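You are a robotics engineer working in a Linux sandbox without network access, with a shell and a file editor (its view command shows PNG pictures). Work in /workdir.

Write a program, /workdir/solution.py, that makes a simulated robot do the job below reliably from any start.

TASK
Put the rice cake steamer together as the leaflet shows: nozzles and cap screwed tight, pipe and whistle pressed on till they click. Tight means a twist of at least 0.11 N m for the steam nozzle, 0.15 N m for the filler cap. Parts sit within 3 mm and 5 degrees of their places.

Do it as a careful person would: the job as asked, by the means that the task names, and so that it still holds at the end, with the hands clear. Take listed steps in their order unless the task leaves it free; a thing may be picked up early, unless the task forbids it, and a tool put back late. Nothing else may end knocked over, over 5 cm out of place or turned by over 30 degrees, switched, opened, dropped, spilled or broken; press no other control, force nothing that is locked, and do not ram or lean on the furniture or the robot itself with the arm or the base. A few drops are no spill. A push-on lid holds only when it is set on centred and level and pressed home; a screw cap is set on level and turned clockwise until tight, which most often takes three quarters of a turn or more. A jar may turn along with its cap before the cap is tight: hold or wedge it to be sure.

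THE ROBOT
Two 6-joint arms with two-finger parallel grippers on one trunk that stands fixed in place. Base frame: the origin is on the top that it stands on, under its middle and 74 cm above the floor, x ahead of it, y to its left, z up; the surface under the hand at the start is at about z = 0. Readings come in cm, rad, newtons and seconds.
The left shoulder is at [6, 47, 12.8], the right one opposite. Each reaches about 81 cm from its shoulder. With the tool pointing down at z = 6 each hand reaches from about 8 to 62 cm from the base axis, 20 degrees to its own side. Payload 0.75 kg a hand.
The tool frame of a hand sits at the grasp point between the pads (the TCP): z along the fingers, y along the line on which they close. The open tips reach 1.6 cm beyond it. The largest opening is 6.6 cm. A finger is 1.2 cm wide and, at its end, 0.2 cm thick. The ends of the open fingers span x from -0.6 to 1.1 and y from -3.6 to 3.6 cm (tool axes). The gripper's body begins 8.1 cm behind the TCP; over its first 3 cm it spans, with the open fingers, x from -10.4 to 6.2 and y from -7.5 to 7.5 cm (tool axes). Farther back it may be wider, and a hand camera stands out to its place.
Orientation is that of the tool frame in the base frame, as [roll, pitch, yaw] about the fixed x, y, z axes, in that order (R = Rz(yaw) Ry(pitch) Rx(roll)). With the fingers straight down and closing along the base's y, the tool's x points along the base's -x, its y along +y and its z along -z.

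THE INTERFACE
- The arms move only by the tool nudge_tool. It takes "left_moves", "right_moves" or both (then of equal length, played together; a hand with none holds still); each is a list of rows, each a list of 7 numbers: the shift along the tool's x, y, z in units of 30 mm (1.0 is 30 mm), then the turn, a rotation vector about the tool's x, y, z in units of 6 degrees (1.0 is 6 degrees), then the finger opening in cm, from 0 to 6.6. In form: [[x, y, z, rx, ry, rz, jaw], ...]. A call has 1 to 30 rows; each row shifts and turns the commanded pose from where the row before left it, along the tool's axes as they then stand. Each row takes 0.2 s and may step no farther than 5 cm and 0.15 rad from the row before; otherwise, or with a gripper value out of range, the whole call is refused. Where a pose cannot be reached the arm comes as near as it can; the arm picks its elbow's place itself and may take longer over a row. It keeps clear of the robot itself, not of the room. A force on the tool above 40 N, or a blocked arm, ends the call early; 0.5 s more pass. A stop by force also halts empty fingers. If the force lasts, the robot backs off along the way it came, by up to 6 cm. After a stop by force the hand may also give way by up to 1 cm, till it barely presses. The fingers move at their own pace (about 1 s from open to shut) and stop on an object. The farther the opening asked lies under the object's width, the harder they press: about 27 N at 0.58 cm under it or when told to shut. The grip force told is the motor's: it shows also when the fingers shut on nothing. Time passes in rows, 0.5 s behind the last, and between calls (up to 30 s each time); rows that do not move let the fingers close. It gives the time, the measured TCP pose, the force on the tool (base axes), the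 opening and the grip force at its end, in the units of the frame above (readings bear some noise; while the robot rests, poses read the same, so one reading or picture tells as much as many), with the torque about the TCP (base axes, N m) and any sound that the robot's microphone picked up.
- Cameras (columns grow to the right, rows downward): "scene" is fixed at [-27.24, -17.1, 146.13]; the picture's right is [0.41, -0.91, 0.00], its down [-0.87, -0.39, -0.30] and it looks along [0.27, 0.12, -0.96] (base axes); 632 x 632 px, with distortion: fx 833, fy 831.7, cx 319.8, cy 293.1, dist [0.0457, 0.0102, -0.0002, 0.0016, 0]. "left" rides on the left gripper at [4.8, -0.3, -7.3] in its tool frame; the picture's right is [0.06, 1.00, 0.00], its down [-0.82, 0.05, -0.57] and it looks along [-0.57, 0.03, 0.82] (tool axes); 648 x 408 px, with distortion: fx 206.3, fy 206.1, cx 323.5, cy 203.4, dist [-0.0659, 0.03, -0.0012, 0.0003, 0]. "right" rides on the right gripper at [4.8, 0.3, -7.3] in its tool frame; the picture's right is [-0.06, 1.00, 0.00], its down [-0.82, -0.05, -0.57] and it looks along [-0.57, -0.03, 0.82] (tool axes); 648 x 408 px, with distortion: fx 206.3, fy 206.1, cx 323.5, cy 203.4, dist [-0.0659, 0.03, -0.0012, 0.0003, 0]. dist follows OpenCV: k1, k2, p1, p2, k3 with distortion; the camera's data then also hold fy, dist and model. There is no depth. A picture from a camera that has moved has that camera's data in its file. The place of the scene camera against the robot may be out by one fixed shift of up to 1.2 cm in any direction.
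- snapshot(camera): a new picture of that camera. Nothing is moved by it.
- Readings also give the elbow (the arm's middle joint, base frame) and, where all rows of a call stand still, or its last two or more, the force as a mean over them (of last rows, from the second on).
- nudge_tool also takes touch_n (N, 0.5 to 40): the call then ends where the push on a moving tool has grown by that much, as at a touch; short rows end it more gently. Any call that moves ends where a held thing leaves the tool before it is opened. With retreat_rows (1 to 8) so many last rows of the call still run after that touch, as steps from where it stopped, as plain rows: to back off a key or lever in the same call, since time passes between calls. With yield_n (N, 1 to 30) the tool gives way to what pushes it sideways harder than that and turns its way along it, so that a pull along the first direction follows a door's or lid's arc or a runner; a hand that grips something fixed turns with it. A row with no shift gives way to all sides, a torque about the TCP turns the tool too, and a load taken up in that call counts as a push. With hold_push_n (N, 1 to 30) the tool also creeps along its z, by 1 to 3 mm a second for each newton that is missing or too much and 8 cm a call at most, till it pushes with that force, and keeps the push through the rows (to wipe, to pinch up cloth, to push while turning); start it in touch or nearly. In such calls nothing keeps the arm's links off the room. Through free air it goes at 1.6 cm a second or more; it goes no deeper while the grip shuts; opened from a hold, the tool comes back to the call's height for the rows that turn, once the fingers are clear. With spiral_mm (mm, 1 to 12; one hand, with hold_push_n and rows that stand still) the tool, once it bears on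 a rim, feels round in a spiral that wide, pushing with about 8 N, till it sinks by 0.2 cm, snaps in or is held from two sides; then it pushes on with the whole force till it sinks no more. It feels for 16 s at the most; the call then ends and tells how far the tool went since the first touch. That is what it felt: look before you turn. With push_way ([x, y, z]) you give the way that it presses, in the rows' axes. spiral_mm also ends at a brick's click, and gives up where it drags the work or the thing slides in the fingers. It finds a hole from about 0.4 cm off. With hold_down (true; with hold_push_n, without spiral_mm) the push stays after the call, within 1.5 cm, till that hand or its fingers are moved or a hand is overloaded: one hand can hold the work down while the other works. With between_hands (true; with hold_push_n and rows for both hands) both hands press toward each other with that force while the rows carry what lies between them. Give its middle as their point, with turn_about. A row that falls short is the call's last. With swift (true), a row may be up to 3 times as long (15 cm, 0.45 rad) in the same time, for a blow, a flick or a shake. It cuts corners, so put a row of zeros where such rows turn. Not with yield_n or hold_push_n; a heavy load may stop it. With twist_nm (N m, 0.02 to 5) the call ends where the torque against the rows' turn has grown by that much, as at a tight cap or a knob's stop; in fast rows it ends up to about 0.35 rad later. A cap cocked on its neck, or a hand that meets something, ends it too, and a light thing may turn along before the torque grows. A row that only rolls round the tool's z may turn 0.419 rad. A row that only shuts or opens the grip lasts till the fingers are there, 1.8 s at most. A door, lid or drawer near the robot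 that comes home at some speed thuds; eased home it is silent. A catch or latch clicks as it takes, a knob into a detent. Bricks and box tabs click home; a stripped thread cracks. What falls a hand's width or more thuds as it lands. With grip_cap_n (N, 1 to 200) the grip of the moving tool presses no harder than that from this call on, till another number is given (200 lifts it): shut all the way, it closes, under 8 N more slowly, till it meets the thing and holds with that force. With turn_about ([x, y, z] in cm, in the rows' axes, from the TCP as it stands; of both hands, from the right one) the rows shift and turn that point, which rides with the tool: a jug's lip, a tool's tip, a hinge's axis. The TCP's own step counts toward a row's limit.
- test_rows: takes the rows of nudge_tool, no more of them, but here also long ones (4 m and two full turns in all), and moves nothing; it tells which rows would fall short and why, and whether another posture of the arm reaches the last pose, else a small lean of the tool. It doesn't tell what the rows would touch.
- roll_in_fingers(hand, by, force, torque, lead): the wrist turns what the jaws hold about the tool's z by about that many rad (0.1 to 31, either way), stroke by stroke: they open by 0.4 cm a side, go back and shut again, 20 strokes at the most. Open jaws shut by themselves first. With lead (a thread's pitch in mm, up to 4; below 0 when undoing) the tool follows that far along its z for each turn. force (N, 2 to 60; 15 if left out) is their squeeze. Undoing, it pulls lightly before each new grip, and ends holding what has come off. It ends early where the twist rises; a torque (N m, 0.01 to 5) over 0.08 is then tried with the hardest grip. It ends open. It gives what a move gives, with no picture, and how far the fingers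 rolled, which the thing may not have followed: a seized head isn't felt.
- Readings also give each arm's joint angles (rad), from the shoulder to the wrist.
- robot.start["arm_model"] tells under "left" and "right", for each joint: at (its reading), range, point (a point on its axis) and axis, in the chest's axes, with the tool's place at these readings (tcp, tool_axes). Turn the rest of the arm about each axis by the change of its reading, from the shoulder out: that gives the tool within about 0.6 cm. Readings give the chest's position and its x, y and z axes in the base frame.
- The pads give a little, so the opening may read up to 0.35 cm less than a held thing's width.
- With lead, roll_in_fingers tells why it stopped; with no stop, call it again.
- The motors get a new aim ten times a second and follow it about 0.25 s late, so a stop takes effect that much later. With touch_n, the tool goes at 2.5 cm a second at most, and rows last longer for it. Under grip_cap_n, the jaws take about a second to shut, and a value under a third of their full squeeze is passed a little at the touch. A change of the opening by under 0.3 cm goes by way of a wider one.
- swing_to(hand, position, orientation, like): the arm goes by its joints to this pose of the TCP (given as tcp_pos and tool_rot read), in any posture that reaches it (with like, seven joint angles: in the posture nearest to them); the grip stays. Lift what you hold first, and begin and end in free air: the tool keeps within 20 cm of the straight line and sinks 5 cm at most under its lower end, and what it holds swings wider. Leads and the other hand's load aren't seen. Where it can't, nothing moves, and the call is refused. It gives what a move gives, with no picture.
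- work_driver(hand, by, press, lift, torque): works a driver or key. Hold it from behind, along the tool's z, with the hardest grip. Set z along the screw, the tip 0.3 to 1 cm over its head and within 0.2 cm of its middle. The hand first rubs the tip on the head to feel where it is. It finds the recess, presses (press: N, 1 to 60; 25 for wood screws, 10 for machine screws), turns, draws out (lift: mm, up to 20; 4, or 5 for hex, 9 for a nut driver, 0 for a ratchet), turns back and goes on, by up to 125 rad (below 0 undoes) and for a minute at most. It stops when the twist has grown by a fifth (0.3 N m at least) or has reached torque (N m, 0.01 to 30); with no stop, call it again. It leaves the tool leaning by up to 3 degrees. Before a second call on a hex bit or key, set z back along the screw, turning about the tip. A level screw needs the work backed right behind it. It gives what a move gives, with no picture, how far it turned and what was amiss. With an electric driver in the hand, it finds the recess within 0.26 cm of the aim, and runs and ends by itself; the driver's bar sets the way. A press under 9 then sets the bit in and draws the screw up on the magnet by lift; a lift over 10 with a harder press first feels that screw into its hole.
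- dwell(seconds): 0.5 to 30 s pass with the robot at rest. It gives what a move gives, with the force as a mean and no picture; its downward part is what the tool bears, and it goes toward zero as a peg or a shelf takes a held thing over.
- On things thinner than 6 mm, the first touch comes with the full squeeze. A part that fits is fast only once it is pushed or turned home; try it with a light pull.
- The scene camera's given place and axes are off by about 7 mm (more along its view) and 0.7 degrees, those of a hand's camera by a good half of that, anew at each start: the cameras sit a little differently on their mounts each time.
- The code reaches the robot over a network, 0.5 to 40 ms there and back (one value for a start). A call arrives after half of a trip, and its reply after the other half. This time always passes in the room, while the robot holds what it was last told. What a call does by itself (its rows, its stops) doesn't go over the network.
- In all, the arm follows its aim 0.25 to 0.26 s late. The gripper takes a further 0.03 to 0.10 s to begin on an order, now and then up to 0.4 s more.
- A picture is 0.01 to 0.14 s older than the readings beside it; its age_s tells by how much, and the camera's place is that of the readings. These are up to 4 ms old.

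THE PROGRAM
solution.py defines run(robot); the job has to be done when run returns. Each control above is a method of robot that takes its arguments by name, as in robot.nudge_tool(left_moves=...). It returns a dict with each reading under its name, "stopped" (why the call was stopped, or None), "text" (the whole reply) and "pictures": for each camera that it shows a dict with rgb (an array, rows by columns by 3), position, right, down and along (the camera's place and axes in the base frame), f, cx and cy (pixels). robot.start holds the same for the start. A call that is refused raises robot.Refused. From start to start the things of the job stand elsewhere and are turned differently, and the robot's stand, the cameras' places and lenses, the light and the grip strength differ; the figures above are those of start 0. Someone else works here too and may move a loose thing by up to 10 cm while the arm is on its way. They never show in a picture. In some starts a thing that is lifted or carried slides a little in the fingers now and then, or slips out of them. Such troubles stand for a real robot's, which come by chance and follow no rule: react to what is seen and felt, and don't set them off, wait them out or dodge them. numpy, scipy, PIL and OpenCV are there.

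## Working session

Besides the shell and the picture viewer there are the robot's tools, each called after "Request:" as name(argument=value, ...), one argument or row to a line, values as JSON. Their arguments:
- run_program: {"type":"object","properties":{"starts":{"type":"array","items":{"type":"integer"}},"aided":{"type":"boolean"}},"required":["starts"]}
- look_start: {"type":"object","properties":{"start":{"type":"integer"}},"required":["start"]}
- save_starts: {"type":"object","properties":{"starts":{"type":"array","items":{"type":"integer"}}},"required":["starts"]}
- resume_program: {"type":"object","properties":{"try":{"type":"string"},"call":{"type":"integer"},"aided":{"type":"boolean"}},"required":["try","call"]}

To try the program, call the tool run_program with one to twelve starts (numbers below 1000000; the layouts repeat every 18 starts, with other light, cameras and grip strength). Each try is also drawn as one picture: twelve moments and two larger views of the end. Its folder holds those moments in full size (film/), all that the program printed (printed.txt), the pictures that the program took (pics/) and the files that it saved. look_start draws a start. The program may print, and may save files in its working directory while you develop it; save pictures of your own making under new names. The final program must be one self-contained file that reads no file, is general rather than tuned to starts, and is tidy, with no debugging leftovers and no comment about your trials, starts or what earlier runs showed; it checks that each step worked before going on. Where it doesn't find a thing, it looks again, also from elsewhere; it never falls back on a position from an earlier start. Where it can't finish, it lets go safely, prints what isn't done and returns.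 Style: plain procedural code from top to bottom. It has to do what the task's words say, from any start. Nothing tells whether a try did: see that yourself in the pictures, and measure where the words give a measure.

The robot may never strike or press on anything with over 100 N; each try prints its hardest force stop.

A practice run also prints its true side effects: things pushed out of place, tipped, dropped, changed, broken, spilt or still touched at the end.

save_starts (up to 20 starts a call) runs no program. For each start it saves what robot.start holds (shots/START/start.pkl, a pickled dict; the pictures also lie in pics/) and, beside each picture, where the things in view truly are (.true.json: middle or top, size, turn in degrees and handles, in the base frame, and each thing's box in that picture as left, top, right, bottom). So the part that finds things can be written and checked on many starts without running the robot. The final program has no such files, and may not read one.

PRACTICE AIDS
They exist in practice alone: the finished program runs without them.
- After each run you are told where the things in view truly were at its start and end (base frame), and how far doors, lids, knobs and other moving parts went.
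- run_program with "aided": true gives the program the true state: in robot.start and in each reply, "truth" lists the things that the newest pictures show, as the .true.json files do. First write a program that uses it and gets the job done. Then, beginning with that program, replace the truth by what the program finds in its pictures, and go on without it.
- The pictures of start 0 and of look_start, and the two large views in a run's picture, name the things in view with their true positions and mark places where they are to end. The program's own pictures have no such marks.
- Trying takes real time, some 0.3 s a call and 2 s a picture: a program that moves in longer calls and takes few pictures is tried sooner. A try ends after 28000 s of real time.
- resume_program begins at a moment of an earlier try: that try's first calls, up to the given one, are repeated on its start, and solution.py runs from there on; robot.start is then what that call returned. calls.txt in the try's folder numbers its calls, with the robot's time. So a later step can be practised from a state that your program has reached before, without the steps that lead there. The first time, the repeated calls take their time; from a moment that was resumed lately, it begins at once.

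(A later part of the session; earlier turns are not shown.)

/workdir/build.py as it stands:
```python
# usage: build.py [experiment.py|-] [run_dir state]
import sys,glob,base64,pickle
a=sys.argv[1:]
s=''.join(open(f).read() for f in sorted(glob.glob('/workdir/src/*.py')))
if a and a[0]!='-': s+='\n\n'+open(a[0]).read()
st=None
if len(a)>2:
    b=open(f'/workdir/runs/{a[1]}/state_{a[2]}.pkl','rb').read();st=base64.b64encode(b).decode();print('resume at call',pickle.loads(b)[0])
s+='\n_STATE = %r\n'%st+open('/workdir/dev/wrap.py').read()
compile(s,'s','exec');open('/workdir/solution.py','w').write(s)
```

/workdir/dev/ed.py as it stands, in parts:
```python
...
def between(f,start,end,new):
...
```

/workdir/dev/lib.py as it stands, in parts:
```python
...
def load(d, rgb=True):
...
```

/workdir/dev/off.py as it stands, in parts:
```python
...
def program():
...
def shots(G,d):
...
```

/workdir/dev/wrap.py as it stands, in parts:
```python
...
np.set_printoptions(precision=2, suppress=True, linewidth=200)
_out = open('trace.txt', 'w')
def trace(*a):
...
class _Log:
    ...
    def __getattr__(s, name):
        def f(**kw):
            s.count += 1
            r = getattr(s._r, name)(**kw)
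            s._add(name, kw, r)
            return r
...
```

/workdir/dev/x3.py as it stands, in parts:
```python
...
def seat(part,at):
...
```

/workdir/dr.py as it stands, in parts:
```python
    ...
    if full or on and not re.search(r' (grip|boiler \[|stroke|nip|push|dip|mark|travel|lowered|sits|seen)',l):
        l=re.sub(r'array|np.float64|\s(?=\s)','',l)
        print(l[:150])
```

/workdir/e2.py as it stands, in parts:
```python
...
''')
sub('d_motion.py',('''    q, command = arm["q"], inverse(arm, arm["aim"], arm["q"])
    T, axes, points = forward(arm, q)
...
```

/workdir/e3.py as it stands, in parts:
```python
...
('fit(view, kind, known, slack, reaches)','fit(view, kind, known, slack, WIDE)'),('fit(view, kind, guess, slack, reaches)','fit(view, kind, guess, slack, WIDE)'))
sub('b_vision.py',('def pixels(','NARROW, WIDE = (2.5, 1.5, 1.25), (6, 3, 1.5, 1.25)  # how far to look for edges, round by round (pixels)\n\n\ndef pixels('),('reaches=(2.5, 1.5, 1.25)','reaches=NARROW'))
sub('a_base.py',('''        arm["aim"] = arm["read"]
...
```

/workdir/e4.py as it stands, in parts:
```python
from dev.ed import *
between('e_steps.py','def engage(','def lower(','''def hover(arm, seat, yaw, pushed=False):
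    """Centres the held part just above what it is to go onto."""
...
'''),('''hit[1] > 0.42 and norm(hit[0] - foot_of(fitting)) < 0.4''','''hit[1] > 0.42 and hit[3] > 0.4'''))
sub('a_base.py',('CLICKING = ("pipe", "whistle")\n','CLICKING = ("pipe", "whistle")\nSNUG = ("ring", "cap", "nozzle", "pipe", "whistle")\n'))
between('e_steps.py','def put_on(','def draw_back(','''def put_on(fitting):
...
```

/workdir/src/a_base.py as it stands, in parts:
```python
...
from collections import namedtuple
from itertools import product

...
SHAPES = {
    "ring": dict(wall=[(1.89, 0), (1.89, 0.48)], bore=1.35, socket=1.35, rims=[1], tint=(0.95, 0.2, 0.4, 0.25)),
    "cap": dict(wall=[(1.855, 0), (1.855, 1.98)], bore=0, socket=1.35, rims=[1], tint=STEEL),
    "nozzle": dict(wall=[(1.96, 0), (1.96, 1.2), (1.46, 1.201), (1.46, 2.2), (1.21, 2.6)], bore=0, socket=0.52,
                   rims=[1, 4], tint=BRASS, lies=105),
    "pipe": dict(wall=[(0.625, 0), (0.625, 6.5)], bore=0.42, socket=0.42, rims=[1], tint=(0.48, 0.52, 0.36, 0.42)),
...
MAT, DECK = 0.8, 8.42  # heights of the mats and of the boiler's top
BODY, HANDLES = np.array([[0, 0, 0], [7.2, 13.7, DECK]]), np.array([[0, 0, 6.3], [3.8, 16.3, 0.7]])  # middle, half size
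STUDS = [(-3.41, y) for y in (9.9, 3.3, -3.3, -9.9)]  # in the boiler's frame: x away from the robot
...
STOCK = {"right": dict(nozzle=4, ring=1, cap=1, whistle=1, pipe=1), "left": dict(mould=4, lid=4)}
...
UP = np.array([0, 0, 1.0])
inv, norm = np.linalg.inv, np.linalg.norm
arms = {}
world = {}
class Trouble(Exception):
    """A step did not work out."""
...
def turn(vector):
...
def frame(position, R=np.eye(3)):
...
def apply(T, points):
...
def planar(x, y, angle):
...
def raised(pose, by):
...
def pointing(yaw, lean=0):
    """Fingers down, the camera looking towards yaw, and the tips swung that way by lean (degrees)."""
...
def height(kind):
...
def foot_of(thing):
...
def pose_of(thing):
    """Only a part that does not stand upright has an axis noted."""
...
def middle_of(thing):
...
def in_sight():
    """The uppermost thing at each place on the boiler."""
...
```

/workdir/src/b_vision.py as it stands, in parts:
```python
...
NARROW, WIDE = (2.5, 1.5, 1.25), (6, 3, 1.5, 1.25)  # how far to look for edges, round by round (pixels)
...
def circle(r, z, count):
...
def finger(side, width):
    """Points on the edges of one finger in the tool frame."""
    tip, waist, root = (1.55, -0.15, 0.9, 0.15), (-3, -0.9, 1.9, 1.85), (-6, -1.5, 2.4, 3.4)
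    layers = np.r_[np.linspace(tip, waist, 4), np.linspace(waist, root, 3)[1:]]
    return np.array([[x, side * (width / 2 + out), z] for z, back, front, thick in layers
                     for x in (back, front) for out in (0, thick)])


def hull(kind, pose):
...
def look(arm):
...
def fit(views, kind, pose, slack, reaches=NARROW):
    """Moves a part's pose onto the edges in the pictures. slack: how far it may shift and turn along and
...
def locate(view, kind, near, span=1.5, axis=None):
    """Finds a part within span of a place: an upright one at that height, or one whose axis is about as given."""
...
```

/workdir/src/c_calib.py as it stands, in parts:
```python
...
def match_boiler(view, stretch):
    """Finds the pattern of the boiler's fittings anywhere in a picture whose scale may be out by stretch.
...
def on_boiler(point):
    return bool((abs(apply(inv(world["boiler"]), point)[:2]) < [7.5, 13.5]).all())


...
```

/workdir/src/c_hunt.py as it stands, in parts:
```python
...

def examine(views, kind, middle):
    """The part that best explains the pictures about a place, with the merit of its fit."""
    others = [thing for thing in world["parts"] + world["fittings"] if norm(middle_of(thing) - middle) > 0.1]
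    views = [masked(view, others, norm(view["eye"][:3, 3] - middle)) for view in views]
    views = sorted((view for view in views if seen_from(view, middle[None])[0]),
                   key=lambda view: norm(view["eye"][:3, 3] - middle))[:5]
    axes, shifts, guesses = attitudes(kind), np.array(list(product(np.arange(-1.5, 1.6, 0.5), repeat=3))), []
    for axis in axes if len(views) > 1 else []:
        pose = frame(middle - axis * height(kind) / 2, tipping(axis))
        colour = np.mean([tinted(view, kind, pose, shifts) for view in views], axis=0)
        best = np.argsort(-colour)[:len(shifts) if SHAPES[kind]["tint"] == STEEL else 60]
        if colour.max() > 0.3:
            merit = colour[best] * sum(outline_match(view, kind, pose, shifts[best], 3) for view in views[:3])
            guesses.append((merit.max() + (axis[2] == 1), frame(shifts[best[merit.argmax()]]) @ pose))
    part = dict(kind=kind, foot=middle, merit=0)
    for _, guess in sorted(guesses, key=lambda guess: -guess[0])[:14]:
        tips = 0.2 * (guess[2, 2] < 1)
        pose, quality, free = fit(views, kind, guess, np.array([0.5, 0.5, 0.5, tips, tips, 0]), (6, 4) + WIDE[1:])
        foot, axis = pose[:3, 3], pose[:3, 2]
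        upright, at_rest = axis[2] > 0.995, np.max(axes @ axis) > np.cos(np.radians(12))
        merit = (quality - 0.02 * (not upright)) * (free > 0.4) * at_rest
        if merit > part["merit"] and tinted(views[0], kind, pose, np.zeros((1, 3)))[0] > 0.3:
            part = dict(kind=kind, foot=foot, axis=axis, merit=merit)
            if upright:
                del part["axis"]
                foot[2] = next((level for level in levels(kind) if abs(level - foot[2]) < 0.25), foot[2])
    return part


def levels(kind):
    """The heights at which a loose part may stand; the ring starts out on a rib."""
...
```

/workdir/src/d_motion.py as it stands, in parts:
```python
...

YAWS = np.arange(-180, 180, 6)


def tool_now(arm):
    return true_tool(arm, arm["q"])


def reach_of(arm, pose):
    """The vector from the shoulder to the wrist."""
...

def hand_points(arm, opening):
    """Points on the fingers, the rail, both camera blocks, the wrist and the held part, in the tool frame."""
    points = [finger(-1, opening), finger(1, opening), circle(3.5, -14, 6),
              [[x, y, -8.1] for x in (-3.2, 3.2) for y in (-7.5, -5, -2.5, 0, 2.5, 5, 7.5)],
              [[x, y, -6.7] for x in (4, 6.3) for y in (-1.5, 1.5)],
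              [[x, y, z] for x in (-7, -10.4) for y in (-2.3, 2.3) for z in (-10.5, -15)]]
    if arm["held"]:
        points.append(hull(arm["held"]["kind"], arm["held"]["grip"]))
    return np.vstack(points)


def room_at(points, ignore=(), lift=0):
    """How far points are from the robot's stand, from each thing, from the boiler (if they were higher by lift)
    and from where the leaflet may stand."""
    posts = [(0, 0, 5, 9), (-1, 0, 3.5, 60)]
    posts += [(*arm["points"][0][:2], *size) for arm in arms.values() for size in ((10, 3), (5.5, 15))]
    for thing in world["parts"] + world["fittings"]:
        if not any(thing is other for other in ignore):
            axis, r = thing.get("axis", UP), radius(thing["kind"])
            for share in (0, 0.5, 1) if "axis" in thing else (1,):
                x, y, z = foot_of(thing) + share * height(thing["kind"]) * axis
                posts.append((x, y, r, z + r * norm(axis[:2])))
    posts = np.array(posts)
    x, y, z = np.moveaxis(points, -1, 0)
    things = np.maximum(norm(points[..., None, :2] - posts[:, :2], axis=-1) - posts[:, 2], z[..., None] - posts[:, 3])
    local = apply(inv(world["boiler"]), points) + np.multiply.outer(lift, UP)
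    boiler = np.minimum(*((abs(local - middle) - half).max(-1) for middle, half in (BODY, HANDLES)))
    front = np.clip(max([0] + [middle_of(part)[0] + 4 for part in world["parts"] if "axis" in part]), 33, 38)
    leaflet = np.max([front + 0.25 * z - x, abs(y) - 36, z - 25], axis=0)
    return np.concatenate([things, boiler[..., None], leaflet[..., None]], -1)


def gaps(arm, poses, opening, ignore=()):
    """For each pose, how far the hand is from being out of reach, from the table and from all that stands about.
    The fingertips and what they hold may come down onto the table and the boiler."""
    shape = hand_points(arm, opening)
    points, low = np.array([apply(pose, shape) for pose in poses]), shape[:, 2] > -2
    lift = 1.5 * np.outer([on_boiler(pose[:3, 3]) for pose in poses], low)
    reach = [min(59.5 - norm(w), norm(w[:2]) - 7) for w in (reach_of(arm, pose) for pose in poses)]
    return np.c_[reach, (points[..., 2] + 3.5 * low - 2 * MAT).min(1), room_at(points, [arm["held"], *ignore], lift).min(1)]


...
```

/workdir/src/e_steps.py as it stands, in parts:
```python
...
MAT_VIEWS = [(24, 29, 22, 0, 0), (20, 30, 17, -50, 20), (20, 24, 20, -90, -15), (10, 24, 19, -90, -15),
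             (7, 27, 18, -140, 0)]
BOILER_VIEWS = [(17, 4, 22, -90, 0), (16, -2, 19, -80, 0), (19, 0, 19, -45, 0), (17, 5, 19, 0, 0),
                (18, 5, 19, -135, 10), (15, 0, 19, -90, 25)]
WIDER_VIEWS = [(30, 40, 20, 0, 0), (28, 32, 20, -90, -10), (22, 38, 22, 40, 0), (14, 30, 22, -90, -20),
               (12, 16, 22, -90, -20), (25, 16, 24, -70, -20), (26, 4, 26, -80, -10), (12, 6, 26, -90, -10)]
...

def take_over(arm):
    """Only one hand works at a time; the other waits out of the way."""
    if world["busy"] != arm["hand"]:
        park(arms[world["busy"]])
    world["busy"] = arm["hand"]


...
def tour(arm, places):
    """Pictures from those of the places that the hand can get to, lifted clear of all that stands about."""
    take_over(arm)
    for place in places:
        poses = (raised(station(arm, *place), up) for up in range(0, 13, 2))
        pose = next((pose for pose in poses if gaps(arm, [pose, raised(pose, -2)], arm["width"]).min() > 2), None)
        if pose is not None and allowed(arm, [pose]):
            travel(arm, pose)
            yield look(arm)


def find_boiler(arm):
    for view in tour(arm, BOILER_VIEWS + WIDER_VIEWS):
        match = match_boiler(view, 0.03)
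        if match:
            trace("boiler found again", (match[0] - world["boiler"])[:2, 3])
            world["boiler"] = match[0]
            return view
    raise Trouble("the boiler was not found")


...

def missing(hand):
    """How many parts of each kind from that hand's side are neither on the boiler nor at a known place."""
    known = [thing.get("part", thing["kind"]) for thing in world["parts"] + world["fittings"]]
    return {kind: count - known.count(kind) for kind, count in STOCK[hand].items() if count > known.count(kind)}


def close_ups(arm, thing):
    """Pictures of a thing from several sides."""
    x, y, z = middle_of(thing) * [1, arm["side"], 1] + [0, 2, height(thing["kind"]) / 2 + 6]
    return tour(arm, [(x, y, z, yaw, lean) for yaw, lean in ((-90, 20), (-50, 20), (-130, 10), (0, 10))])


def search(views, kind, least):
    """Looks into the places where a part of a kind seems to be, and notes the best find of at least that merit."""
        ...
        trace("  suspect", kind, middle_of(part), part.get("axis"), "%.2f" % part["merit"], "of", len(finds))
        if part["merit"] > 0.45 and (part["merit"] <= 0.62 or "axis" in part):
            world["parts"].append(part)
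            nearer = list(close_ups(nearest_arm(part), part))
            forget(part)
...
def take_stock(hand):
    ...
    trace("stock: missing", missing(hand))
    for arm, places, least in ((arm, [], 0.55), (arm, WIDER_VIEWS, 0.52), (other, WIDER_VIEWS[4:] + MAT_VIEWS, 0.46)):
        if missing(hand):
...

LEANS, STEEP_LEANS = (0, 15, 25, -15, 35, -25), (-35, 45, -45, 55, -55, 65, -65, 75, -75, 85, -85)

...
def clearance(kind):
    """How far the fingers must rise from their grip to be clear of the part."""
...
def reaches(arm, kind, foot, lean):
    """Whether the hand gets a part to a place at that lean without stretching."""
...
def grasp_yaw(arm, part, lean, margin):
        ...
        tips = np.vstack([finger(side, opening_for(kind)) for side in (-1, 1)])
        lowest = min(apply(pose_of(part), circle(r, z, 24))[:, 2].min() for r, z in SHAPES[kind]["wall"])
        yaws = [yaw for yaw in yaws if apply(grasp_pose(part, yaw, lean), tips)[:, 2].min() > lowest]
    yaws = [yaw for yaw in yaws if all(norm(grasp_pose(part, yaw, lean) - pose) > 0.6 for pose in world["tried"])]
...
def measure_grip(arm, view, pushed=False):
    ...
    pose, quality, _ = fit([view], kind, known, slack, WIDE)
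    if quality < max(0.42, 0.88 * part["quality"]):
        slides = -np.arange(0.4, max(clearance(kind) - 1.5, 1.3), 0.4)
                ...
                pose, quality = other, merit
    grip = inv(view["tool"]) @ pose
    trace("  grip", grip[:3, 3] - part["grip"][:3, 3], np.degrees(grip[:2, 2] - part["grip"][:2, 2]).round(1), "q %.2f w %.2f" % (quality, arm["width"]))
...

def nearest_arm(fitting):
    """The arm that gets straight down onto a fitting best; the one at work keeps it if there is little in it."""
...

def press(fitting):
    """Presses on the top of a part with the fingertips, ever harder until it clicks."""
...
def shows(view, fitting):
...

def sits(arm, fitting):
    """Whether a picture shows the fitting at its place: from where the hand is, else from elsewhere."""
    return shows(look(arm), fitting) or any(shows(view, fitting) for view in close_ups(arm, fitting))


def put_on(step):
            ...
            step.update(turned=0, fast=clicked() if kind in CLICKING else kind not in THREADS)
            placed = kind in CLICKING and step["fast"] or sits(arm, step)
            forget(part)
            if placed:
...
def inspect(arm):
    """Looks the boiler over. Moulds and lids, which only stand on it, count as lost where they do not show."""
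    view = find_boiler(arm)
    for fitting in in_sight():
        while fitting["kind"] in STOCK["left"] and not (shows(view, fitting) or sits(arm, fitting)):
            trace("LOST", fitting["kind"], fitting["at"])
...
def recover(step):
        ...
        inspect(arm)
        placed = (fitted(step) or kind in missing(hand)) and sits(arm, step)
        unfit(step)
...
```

View /workdir/v/a.png

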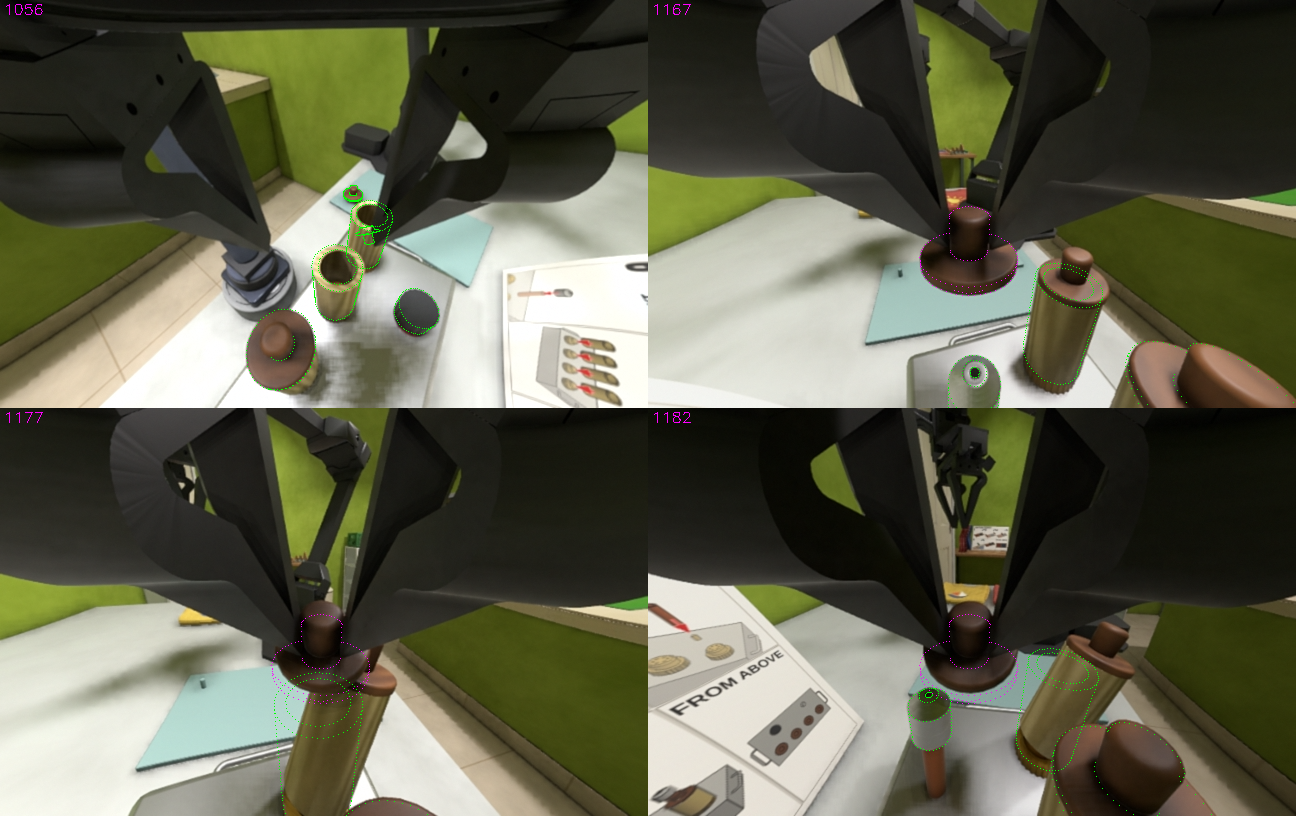

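```bash
cd /workdir; cp -r src src_v4; python3 - <<'E'
from dev.ed import *
sub('a_base.py',("BODY, HANDLES = np.array([[0, 0, 0], [7.2, 13.7, DECK]])","BODY, HANDLES = np.array([[0, 0, 0], [7.5, 14.1, DECK]])"))
sub('c_calib.py',("point)[:2]) < [7.5, 13.5]).all())","point)[:2]) < BODY[1, :2]).all())"))
sub('b_vision.py',("""                     for x in (back, front) for out in (0, thick)])""","""                     for x in np.linspace(back, front, 3) for out in (0, thick)])"""))
between('d_motion.py','def hand_points','def room_at','''def hand_points(arm, opening):
    """Points on the fingers, throughout the gripper's body and on the held part, in the tool frame."""
    points = [finger(-1, opening), finger(1, opening), BULK]
    if arm["held"]:
        points.append(hull(arm["held"]["kind"], arm["held"]["grip"]))
    return np.vstack(points)


''')
sub('d_motion.py',("YAWS = np.arange(-180, 180, 6)\n",'''YAWS = np.arange(-180, 180, 6)
BLOCKS = [((-3.2, -7.5, -10.2), (3.2, 7.5, -8.1)), ((4, -1.5, -8.8), (6.3, 1.5, -6.7)),  # rail, camera
          ((-10.4, -2.3, -15), (-4, 2.3, -10.5)), ((-2.8, -2.8, -14), (2.8, 2.8, -12))]  # rear block, wrist
BULK = np.array([point for corners in BLOCKS
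                 for point in product(*(np.linspace(a, b, 2 + int((b - a) / 2.4)) for a, b in zip(*corners)))])
'''),
("for middle, half in (BODY, HANDLES)))\n","for middle, half in (BODY, HANDLES))) - 0.4\n"),
("lift = 1.5 * np.outer","lift = 1.9 * np.outer"))
sub('c_hunt.py',("""        upright, at_rest = axis[2] > 0.995, np.max(axes @ axis) > np.cos(np.radians(12))
""","""        above_ground = lowest_point(kind, pose) - DECK * on_boiler(apply(pose, UP * height(kind) / 2))
        upright, at_rest = axis[2] > 0.995, np.max(axes @ axis) > np.cos(np.radians(12)) and -1 < above_ground < 2
"""),
('''def examine(''','''def lowest_point(kind, pose):
    return min(apply(pose, circle(r, z, 24))[:, 2].min() for r, z in SHAPES[kind]["wall"])


def examine('''))
sub('e_steps.py',
("""        lowest = min(apply(pose_of(part), circle(r, z, 24))[:, 2].min() for r, z in SHAPES[kind]["wall"])
""","""        lowest = lowest_point(kind, pose_of(part))
"""),
("(-35, 45, -45, 55, -55, 65, -65, 75, -75, 85, -85)","(45, 55, 65, 75, -65, -75, -55, 85, -85, -45, -35)"),
("""    take_over(arm)
    for place in places:
""","""    take_over(arm)
    if not arm["held"]:
        arm["jaw"] = 6.6
    for place in places:
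"""),
("""gaps(arm, [pose, raised(pose, -2)], arm["width"]).min() > 2)""","""gaps(arm, [pose, raised(pose, -2)], 6.6).min() > 2)"""),
("""        if part["merit"] > 0.45 and (part["merit"] <= 0.62 or "axis" in part):
""","""        if part["merit"] > 0.45 and (part["merit"] <= 0.62 or "axis" in part or part["foot"][2] not in levels(kind)):
"""),
("list(close_ups(nearest_arm(part), part))","list(close_ups(part))"),
("((arm, [], 0.55), (arm, WIDER_VIEWS, 0.52), (other, WIDER_VIEWS[4:] + MAT_VIEWS, 0.46))","((arm, [], 0.52), (arm, WIDER_VIEWS, 0.5), (other, WIDER_VIEWS[4:] + MAT_VIEWS, 0.46))"),
('''def close_ups(arm, thing):
    """Pictures of a thing from several sides."""
''','''def nearest_arm(thing):
    """The arm that gets straight down onto a thing best; the one at work keeps it if there is little in it."""
    return min(arms.values(), key=lambda arm: (not reaches(arm, thing["kind"], foot_of(thing), 0),
               norm(foot_of(thing) - arm["points"][1]) - 8 * (arm["hand"] == world["busy"])))


def close_ups(thing):
    """Pictures of a thing from several sides."""
    arm = nearest_arm(thing)
'''),
("((-90, 20), (-50, 20), (-130, 10), (0, 10))","((-90, 20), (-50, 20), (-130, 10), (0, 10), (-70, 40))"),
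('''def sits(arm, fitting):
    """Whether a picture shows the fitting at its place: from where the hand is, else from elsewhere."""
    return shows(look(arm), fitting) or any(shows(view, fitting) for view in close_ups(arm, fitting))
''','''def sits(fitting, views):
    """Whether one of the pictures shows the fitting at its place, or else a new one from close by."""
    return any(shows(view, fitting) for view in chain(views, close_ups(fitting)))
'''),
('''or sits(arm, step)
            forget''','''or sits(step, [look(arm)])
            forget'''),
('''    view = find_boiler(arm)
    for fitting in in_sight():
        while fitting["kind"] in STOCK["left"] and not (shows(view, fitting) or sits(arm, fitting)):''','''    views = find_boiler(arm)
    for fitting in in_sight():
        while fitting["kind"] in STOCK["left"] and not sits(fitting, views):'''),
('''kind in missing(hand)) and sits(arm, step)''','''kind in missing(hand)) and sits(step, [])'''),
)
between('e_steps.py','''def nearest_arm(fitting):''','def press(','')
between('e_steps.py','def find_boiler','def missing(','''def fittings_seen(view):
    """The things on the boiler that show about where they should be, each with its foot as seen."""
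    return [(fitting, hit.foot) for fitting in in_sight() if norm(foot_of(fitting) - view["eye"][:3, 3]) < 28
            for hit in [locate(view, fitting["kind"], foot_of(fitting), 1)] if hit and hit.quality > 0.42]


def track_boiler(view, seat=None):
    """Corrects the boiler's pose from what shows on it, mainly from the thing at the seat.
    Returns how many things were seen, whether that one was, and how far the seat has shifted."""
    pairs = fittings_seen(view)
    if not pairs:
        return 0, False, np.inf
    model, seen = np.array([(complex(*foot_of(fitting)[:2]), complex(*foot[:2])) for fitting, foot in pairs]).T
    weights = np.array([10 if seat is not None and norm((fitting["at"] - seat)[:2]) < 1 else 1 for fitting, _ in pairs])
    trace("  boiler", ["%s%.2f%+.2fj" % ("*" * int(w > 1), (b - a).real, (b - a).imag) for a, b, w in zip(model, seen, weights)])
    a, b = np.average(model, weights=weights), np.average(seen, weights=weights)
    angle = np.angle(np.vdot(model - a, weights * (seen - b)) + 10)
    origin = b - np.exp(1j * angle) * a
    world["boiler"] = planar(origin.real, origin.imag, angle) @ world["boiler"]
    return len(model), weights.max() > 1, abs(b - a)


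def find_boiler(arm):
    """Looks at the boiler from several places until the pictures agree on where it stands. Returns them."""
    views, poses = [], [world["boiler"]]
    for view in tour(arm, BOILER_VIEWS + WIDER_VIEWS):
        match = match_boiler(view, 0.03)
        views, poses, counts = views + [view], poses + ([match[0]] if match else []), []
        for pose in poses:
            world["boiler"] = pose
            counts.append(sum(len(fittings_seen(view)) for view in views))
        agreed = len(views) > 1 and max(counts) > 5
        world["boiler"] = poses[np.argmax(counts) if agreed else 0]
        if agreed:
            track_boiler(max(views, key=lambda view: len(fittings_seen(view))))
            trace("boiler found again", (poses[0] - world["boiler"])[:2, 3], counts)
            return views
    raise Trouble("the boiler was not found")


''')
between('e_steps.py','''    if quality < max(0.42, 0.88 * part["quality"]):''','''    grip = inv(view["tool"]) @ pose''','''    slides, swings = -np.arange(0.4, max(clearance(kind) - 1.5, 1.3), 0.4), np.linspace(-0.5, 0.5, 11)
    likely = product((-0.4, 0, 0.4, 0.8), swings[3:8]) if pushed else product(slides, [0])
    for share, changes in ((0.88, likely), (0.7, product(np.r_[slides, 0:2.1:0.4], swings))):
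        for rise, swing in changes if quality < share * max(0.48, part["quality"]) else []:
            guess = raised(pads @ frame([0, 0, 0], turn([0, swing, 0])) @ inv(pads) @ known, rise)
            other, merit, _ = fit([view], kind, guess, slack, WIDE)
            merit -= 0.03 + 0.05 * abs(rise) + 0.3 * abs(swing)
            if merit > quality:
                pose, quality = other, merit
''')
sub('a_base.py',("from itertools import product","from itertools import chain, product"))
E
cat > t74.py <<'E'
# room at the poses of good runs with the new hand model; number of feasible close-ups at the end
from dev.off import *
import pickle,os
G=program();print(len(G['BULK']))
for d in sorted(os.listdir('runs')):
    if d[:3] not in sys.argv[1].split(','): continue
    log,_=load(d,False);low=[]
    for e in log:
        if e.get('state'):
            a,w=pickle.loads(e['state']);G['arms'].clear();G['arms'].update(a);G['world'].update(w)
            if w['boiler'] is None or e['n']<52 or e['kw']['camera']=='scene': continue
            arm=a[e['kw']['camera']];T=G['tool_now'](arm)
            ig=[t for t in w['parts']+w['fittings'] if np.linalg.norm((G['foot_of'](t)-T[:3,3])[:2])<3.2]
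            g=G['gaps'](arm,[T],arm['width'],ig)[0][1:]
            low.append((round(g.min(),1),e['n'],int(g.argmin()-len(g))))
    cu=[]
    G['tour']=lambda arm,places:[p for p in places if any(G['gaps'](arm,[P,G['raised'](P,-2)],6.6).min()>2 for P in (G['raised'](G['station'](arm,*p),up) for up in range(0,13,2)))]
    for b in ('left','right'):
        G['world']['busy']=b;cu.append([len(G['close_ups'](f)) for f in G['in_sight']()])
    print(d,[(float(a),b,c) for a,b,c in sorted(low)[:3]],cu)
E
python3 t74.py 033,035
```

```text
144
033_start24 [(1.4, 811, -24), (1.5, 76, -2), (1.5, 814, -3)] [[5, 5, 5, 5, 5, 4], [5, 5, 5, 5, 5, 4]]
033_start26 [(0.8, 711, -5), (0.9, 703, -5), (1.2, 285, -2)] [[5, 5, 5, 5, 4, 5], [5, 5, 5, 5, 4, 5]]
033_start27 [(-0.1, 684, -20), (1.0, 663, -25), (1.2, 692, -3)] [[5, 5, 5, 5, 4, 5], [5, 5, 5, 5, 4, 5]]
033_start28 [(1.0, 403, -2), (1.2, 666, -25), (1.2, 692, -20)] [[5, 5, 5, 5, 4, 5], [5, 5, 5, 5, 4, 5]]
033_start29 [(0.9, 712, -25), (1.2, 405, -3), (1.3, 699, -3)] [[5, 5, 5, 5, 5, 5], [5, 5, 5, 5, 5, 5]]
033_start30 [(1.4, 548, -3), (1.5, 92, -2), (1.5, 891, -2)] [[5, 5, 5, 5, 5, 5], [5, 5, 5, 5, 5, 5]]
033_start32 [(-0.0, 434, -27), (0.2, 391, -27), (0.2, 418, -27)] [[5, 5, 5, 5, 0, 4], [5, 5, 5, 5, 0, 4]]
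033_start33 [(0.8, 644, -25), (1.1, 671, -3), (1.2, 592, -26)] [[5, 5, 5, 5, 4, 5], [5, 5, 5, 5, 4, 5]]
033_start34 [(1.2, 787, -3), (1.3, 671, -3), (1.3, 700, -3)] [[5, 5, 5, 5, 5, 4], [5, 5, 5, 5, 5, 4]]
033_start35 [(1.0, 666, -25), (1.1, 642, -25), (1.4, 652, -3)] [[5, 5, 5, 5, 5, 5], [5, 5, 5, 5, 5, 5]]
033_start36 [(1.4, 631, -3), (1.5, 344, -3), (1.5, 610, -3)] [[5, 5, 5, 5, 5, 5], [5, 5, 5, 5, 5, 5]]
033_start37 [(1.0, 1028, -25), (1.1, 749, -3), (1.3, 1058, -3)] [[5, 5, 5, 5, 5, 5], [5, 5, 5, 5, 5, 5]]
035_start38 [(1.3, 758, -28), (1.4, 629, -2), (1.5, 92, -2)] [[5, 5, 5, 5, 5, 5], [5, 5, 5, 5, 5, 5]]
035_start39 [(1.2, 637, -25), (1.3, 640, -3), (1.3, 663, -3)] [[5, 5, 5, 5, 5, 5], [5, 5, 5, 5, 5, 5]]
035_start40 [(1.2, 684, -3), (1.5, 90, -2), (1.5, 370, -3)] [[5, 5, 5, 4, 5, 5], [5, 5, 5, 4, 5, 5]]
035_start41 [(1.2, 693, -25), (1.4, 671, -3), (1.5, 75, -2)] [[5, 5, 5, 5, 5, 5], [5, 5, 5, 5, 5, 5]]
```

```bash
cd /workdir; grep -n -A7 "^def close_ups" src/e_steps.py; python3 - <<'E'
from dev.ed import *
between('e_steps.py','''    x, y, z = middle_of(thing) * [1, arm["side"], 1] + [0, 2''','def search(','''    above = middle_of(thing) * [1, arm["side"], 1] + [0, 0, height(thing["kind"]) / 2 + 6]
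    return tour(arm, [(*(above + pointing(yaw) @ [back, 0, 0]), yaw, lean) for yaw, lean, back
                      in ((-90, 20, 2), (-50, 20, 2), (-130, 10, 2), (0, 10, 0), (-70, 40, 3), (-140, 20, 7))])


''')
E
python3 t74.py 032,033 | cut -d'[' -f1,3- | tr -d ' ' | tr '\n' ' '
```

```text
119:def close_ups(thing):
120-    """Pictures of a thing from several sides."""
121-    arm = nearest_arm(thing)
122-    x, y, z = middle_of(thing) * [1, arm["side"], 1] + [0, 2, height(thing["kind"]) / 2 + 6]
123-    return tour(arm, [(x, y, z, yaw, lean) for yaw, lean in ((-90, 20), (-50, 20), (-130, 10), (0, 10), (-70, 40))])
124-
125-
126-def search(views, kind, least):
144 032_start11[[6,6,6,5,5,6],[6,6,6,5,5,6]] 032_start12[[6,6,6,6,6,6],[6,6,6,6,6,6]] 032_start18[[6,6,6,6,6,6],[6,6,6,6,6,6]] 032_start19[[6,6,6,5,6,6],[6,6,6,5,6,6]] 032_start20[[6,6,6,5,6,6],[6,6,6,5,6,6]] 032_start21[[6,6,6,5,6,6],[6,6,6,5,6,6]] 032_start22[[6,6,6,2,6,6],[6,6,6,3,6,6]] 032_start23[[6,6,6,5,6,6],[6,6,6,5,6,6]] 032_start25[[6,6,6,3,6,6],[6,6,6,3,6,6]] 032_start31[[6,6,6,5,6,6],[6,6,6,5,6,6]] Traceback (most recent call last):
  File "/workdir/t74.py", line 19, in <module>
    G['world']['busy']=b;cu.append([len(G['close_ups'](f)) for f in G['in_sight']()])
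                                        ~~~~~~~~~~~~~~^^^
  File "prog", line 975, in close_ups
  File "prog", line 969, in nearest_arm
  File "prog", line 969, in <lambda>
  File "prog", line 1061, in reaches
  File "prog", line 1042, in grasp_pose
KeyError: 'stud'
```

```bash
cd /workdir; python3 - <<'E'
from dev.ed import *
sub('e_steps.py',('''    return min(arms.values(), key=lambda arm: (not reaches(arm, thing["kind"], foot_of(thing), 0),
''','''    above = frame(middle_of(thing) + [0, 0, 5], pointing(0))
    return min(arms.values(), key=lambda arm: (norm(reach_of(arm, above)) > 57,
'''))
E
python3 t74.py 033 | cut -d'[' -f1,3- | tr -d ' ' | tr '\n' ' '
cat > t75.py <<'E'
# the final inspection of good runs again, offline: what each picture over the boiler shows
from dev.off import *
G=program();G['trace']=lambda *a:0
for d in sys.argv[1:]:
    S=list(shots(G,d))[-int(3):]
    print(d,[(n,len(G['fittings_seen'](v))) for n,arm,v in S])
E
cat > t76.py <<'E'
# survey of one hand offline
from dev.off import *
G=program();G['trace']=print
d,h=sys.argv[1:3]
V=[];A=None
for n,arm,v in shots(G,d):
    if arm['hand']==h and len(V)<11: V.append(v);A=arm
    if len(V)==11: break
print(G['solve_survey'](A,V[:5],V[5:],G['STOCK'][h]))
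E
echo; python3 t76.py 036_start49 right | sed 's/array//g; s/np.float64//g' | cut -c1-900; python3 t75.py 035_start3{8,9} 035_start4{0,1} 036_start4{2,3,4}
```

```text
144 033_start24[[6,6,6,6,6,5],[6,6,6,6,6,4]] 033_start26[[6,6,6,6,4,5],[6,6,6,6,4,5]] 033_start27[[6,6,6,6,5,6],[6,6,6,6,5,6]] 033_start28[[6,6,6,6,4,6],[6,6,6,6,5,6]] 033_start29[[6,6,6,6,6,5],[6,6,6,6,6,5]] 033_start30[[6,6,6,6,6,6],[6,6,5,6,6,6]] 033_start32[[6,6,6,6,2,5],[6,6,6,6,2,5]] 033_start33[[6,6,6,6,5,6],[6,6,6,6,4,6]] 033_start34[[6,6,6,6,6,5],[6,6,6,6,6,5]] 033_start35[[6,6,6,6,5,6],[6,6,6,6,5,6]] 033_start36[[6,6,6,6,6,6],[6,6,6,6,6,6]] 033_start37[[6,6,6,6,4,6],[6,6,6,6,5,6]] 
calibrated [0.21 0.32] 65 [ 0.   -0.23  0.53  1.5   0.35  1.76]
[{'kind': 'pipe', 'foot': ([ 26.77, -29.75,   0.8 ]), 'merit': (1.7252194298516095)}, {'kind': 'ring', 'foot': ([  4.65, -28.45,   1.6 ]), 'merit': (1.7181258699771358)}, {'kind': 'nozzle', 'foot': ([ 19.88, -21.36,   0.8 ]), 'merit': (1.5775542390751118)}, {'kind': 'whistle', 'foot': ([ 19.39, -29.32,   0.8 ]), 'merit': (1.4823714939715371)}, {'kind': 'nozzle', 'foot': ([ 12.49, -20.92,   0.8 ]), 'merit': (1.4397709005016053)}, {'kind': 'cap', 'foot': ([ 12.03, -28.9 ,   0.8 ]), 'merit': (1.2896003292293858)}, {'kind': 'nozzle', 'foot': ([  5.12, -20.45,   0.8 ]), 'merit': (1.044258714198901)}, {'kind': 'nozzle', 'foot': ([ 27.28, -21.76,   0.8 ]), 'merit': (0.9684980937413945)}]
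035_start38 [(929, 3), (930, 3), (933, 4)]
035_start39 [(773, 3), (774, 3), (777, 4)]
035_start40 [(801, 3), (802, 3), (805, 4)]
035_start41 [(810, 4), (811, 4), (814, 4)]
036_start42 [(1087, 3), (1088, 3), (1091, 4)]
036_start43 [(1139, 3), (1140, 3), (1143, 4)]
036_start44 [(1088, 3), (1089, 3), (1092, 4)]
```

```bash
cd /workdir; python3 - <<'E'
s=open('dev/wrap.py').read()
s=s.replace("            s.count += 1\n","            s.count += 1\n            if s.count > _CAP: raise RuntimeError('call cap')\n").replace("_out = open(","_CAP = globals().get('_CAP', 1500)\n_out = open(").replace("[-700:]","[-400:]")
open('dev/wrap.py','w').write(s)
E
python3 build.py -
```

```text
(no output)
```

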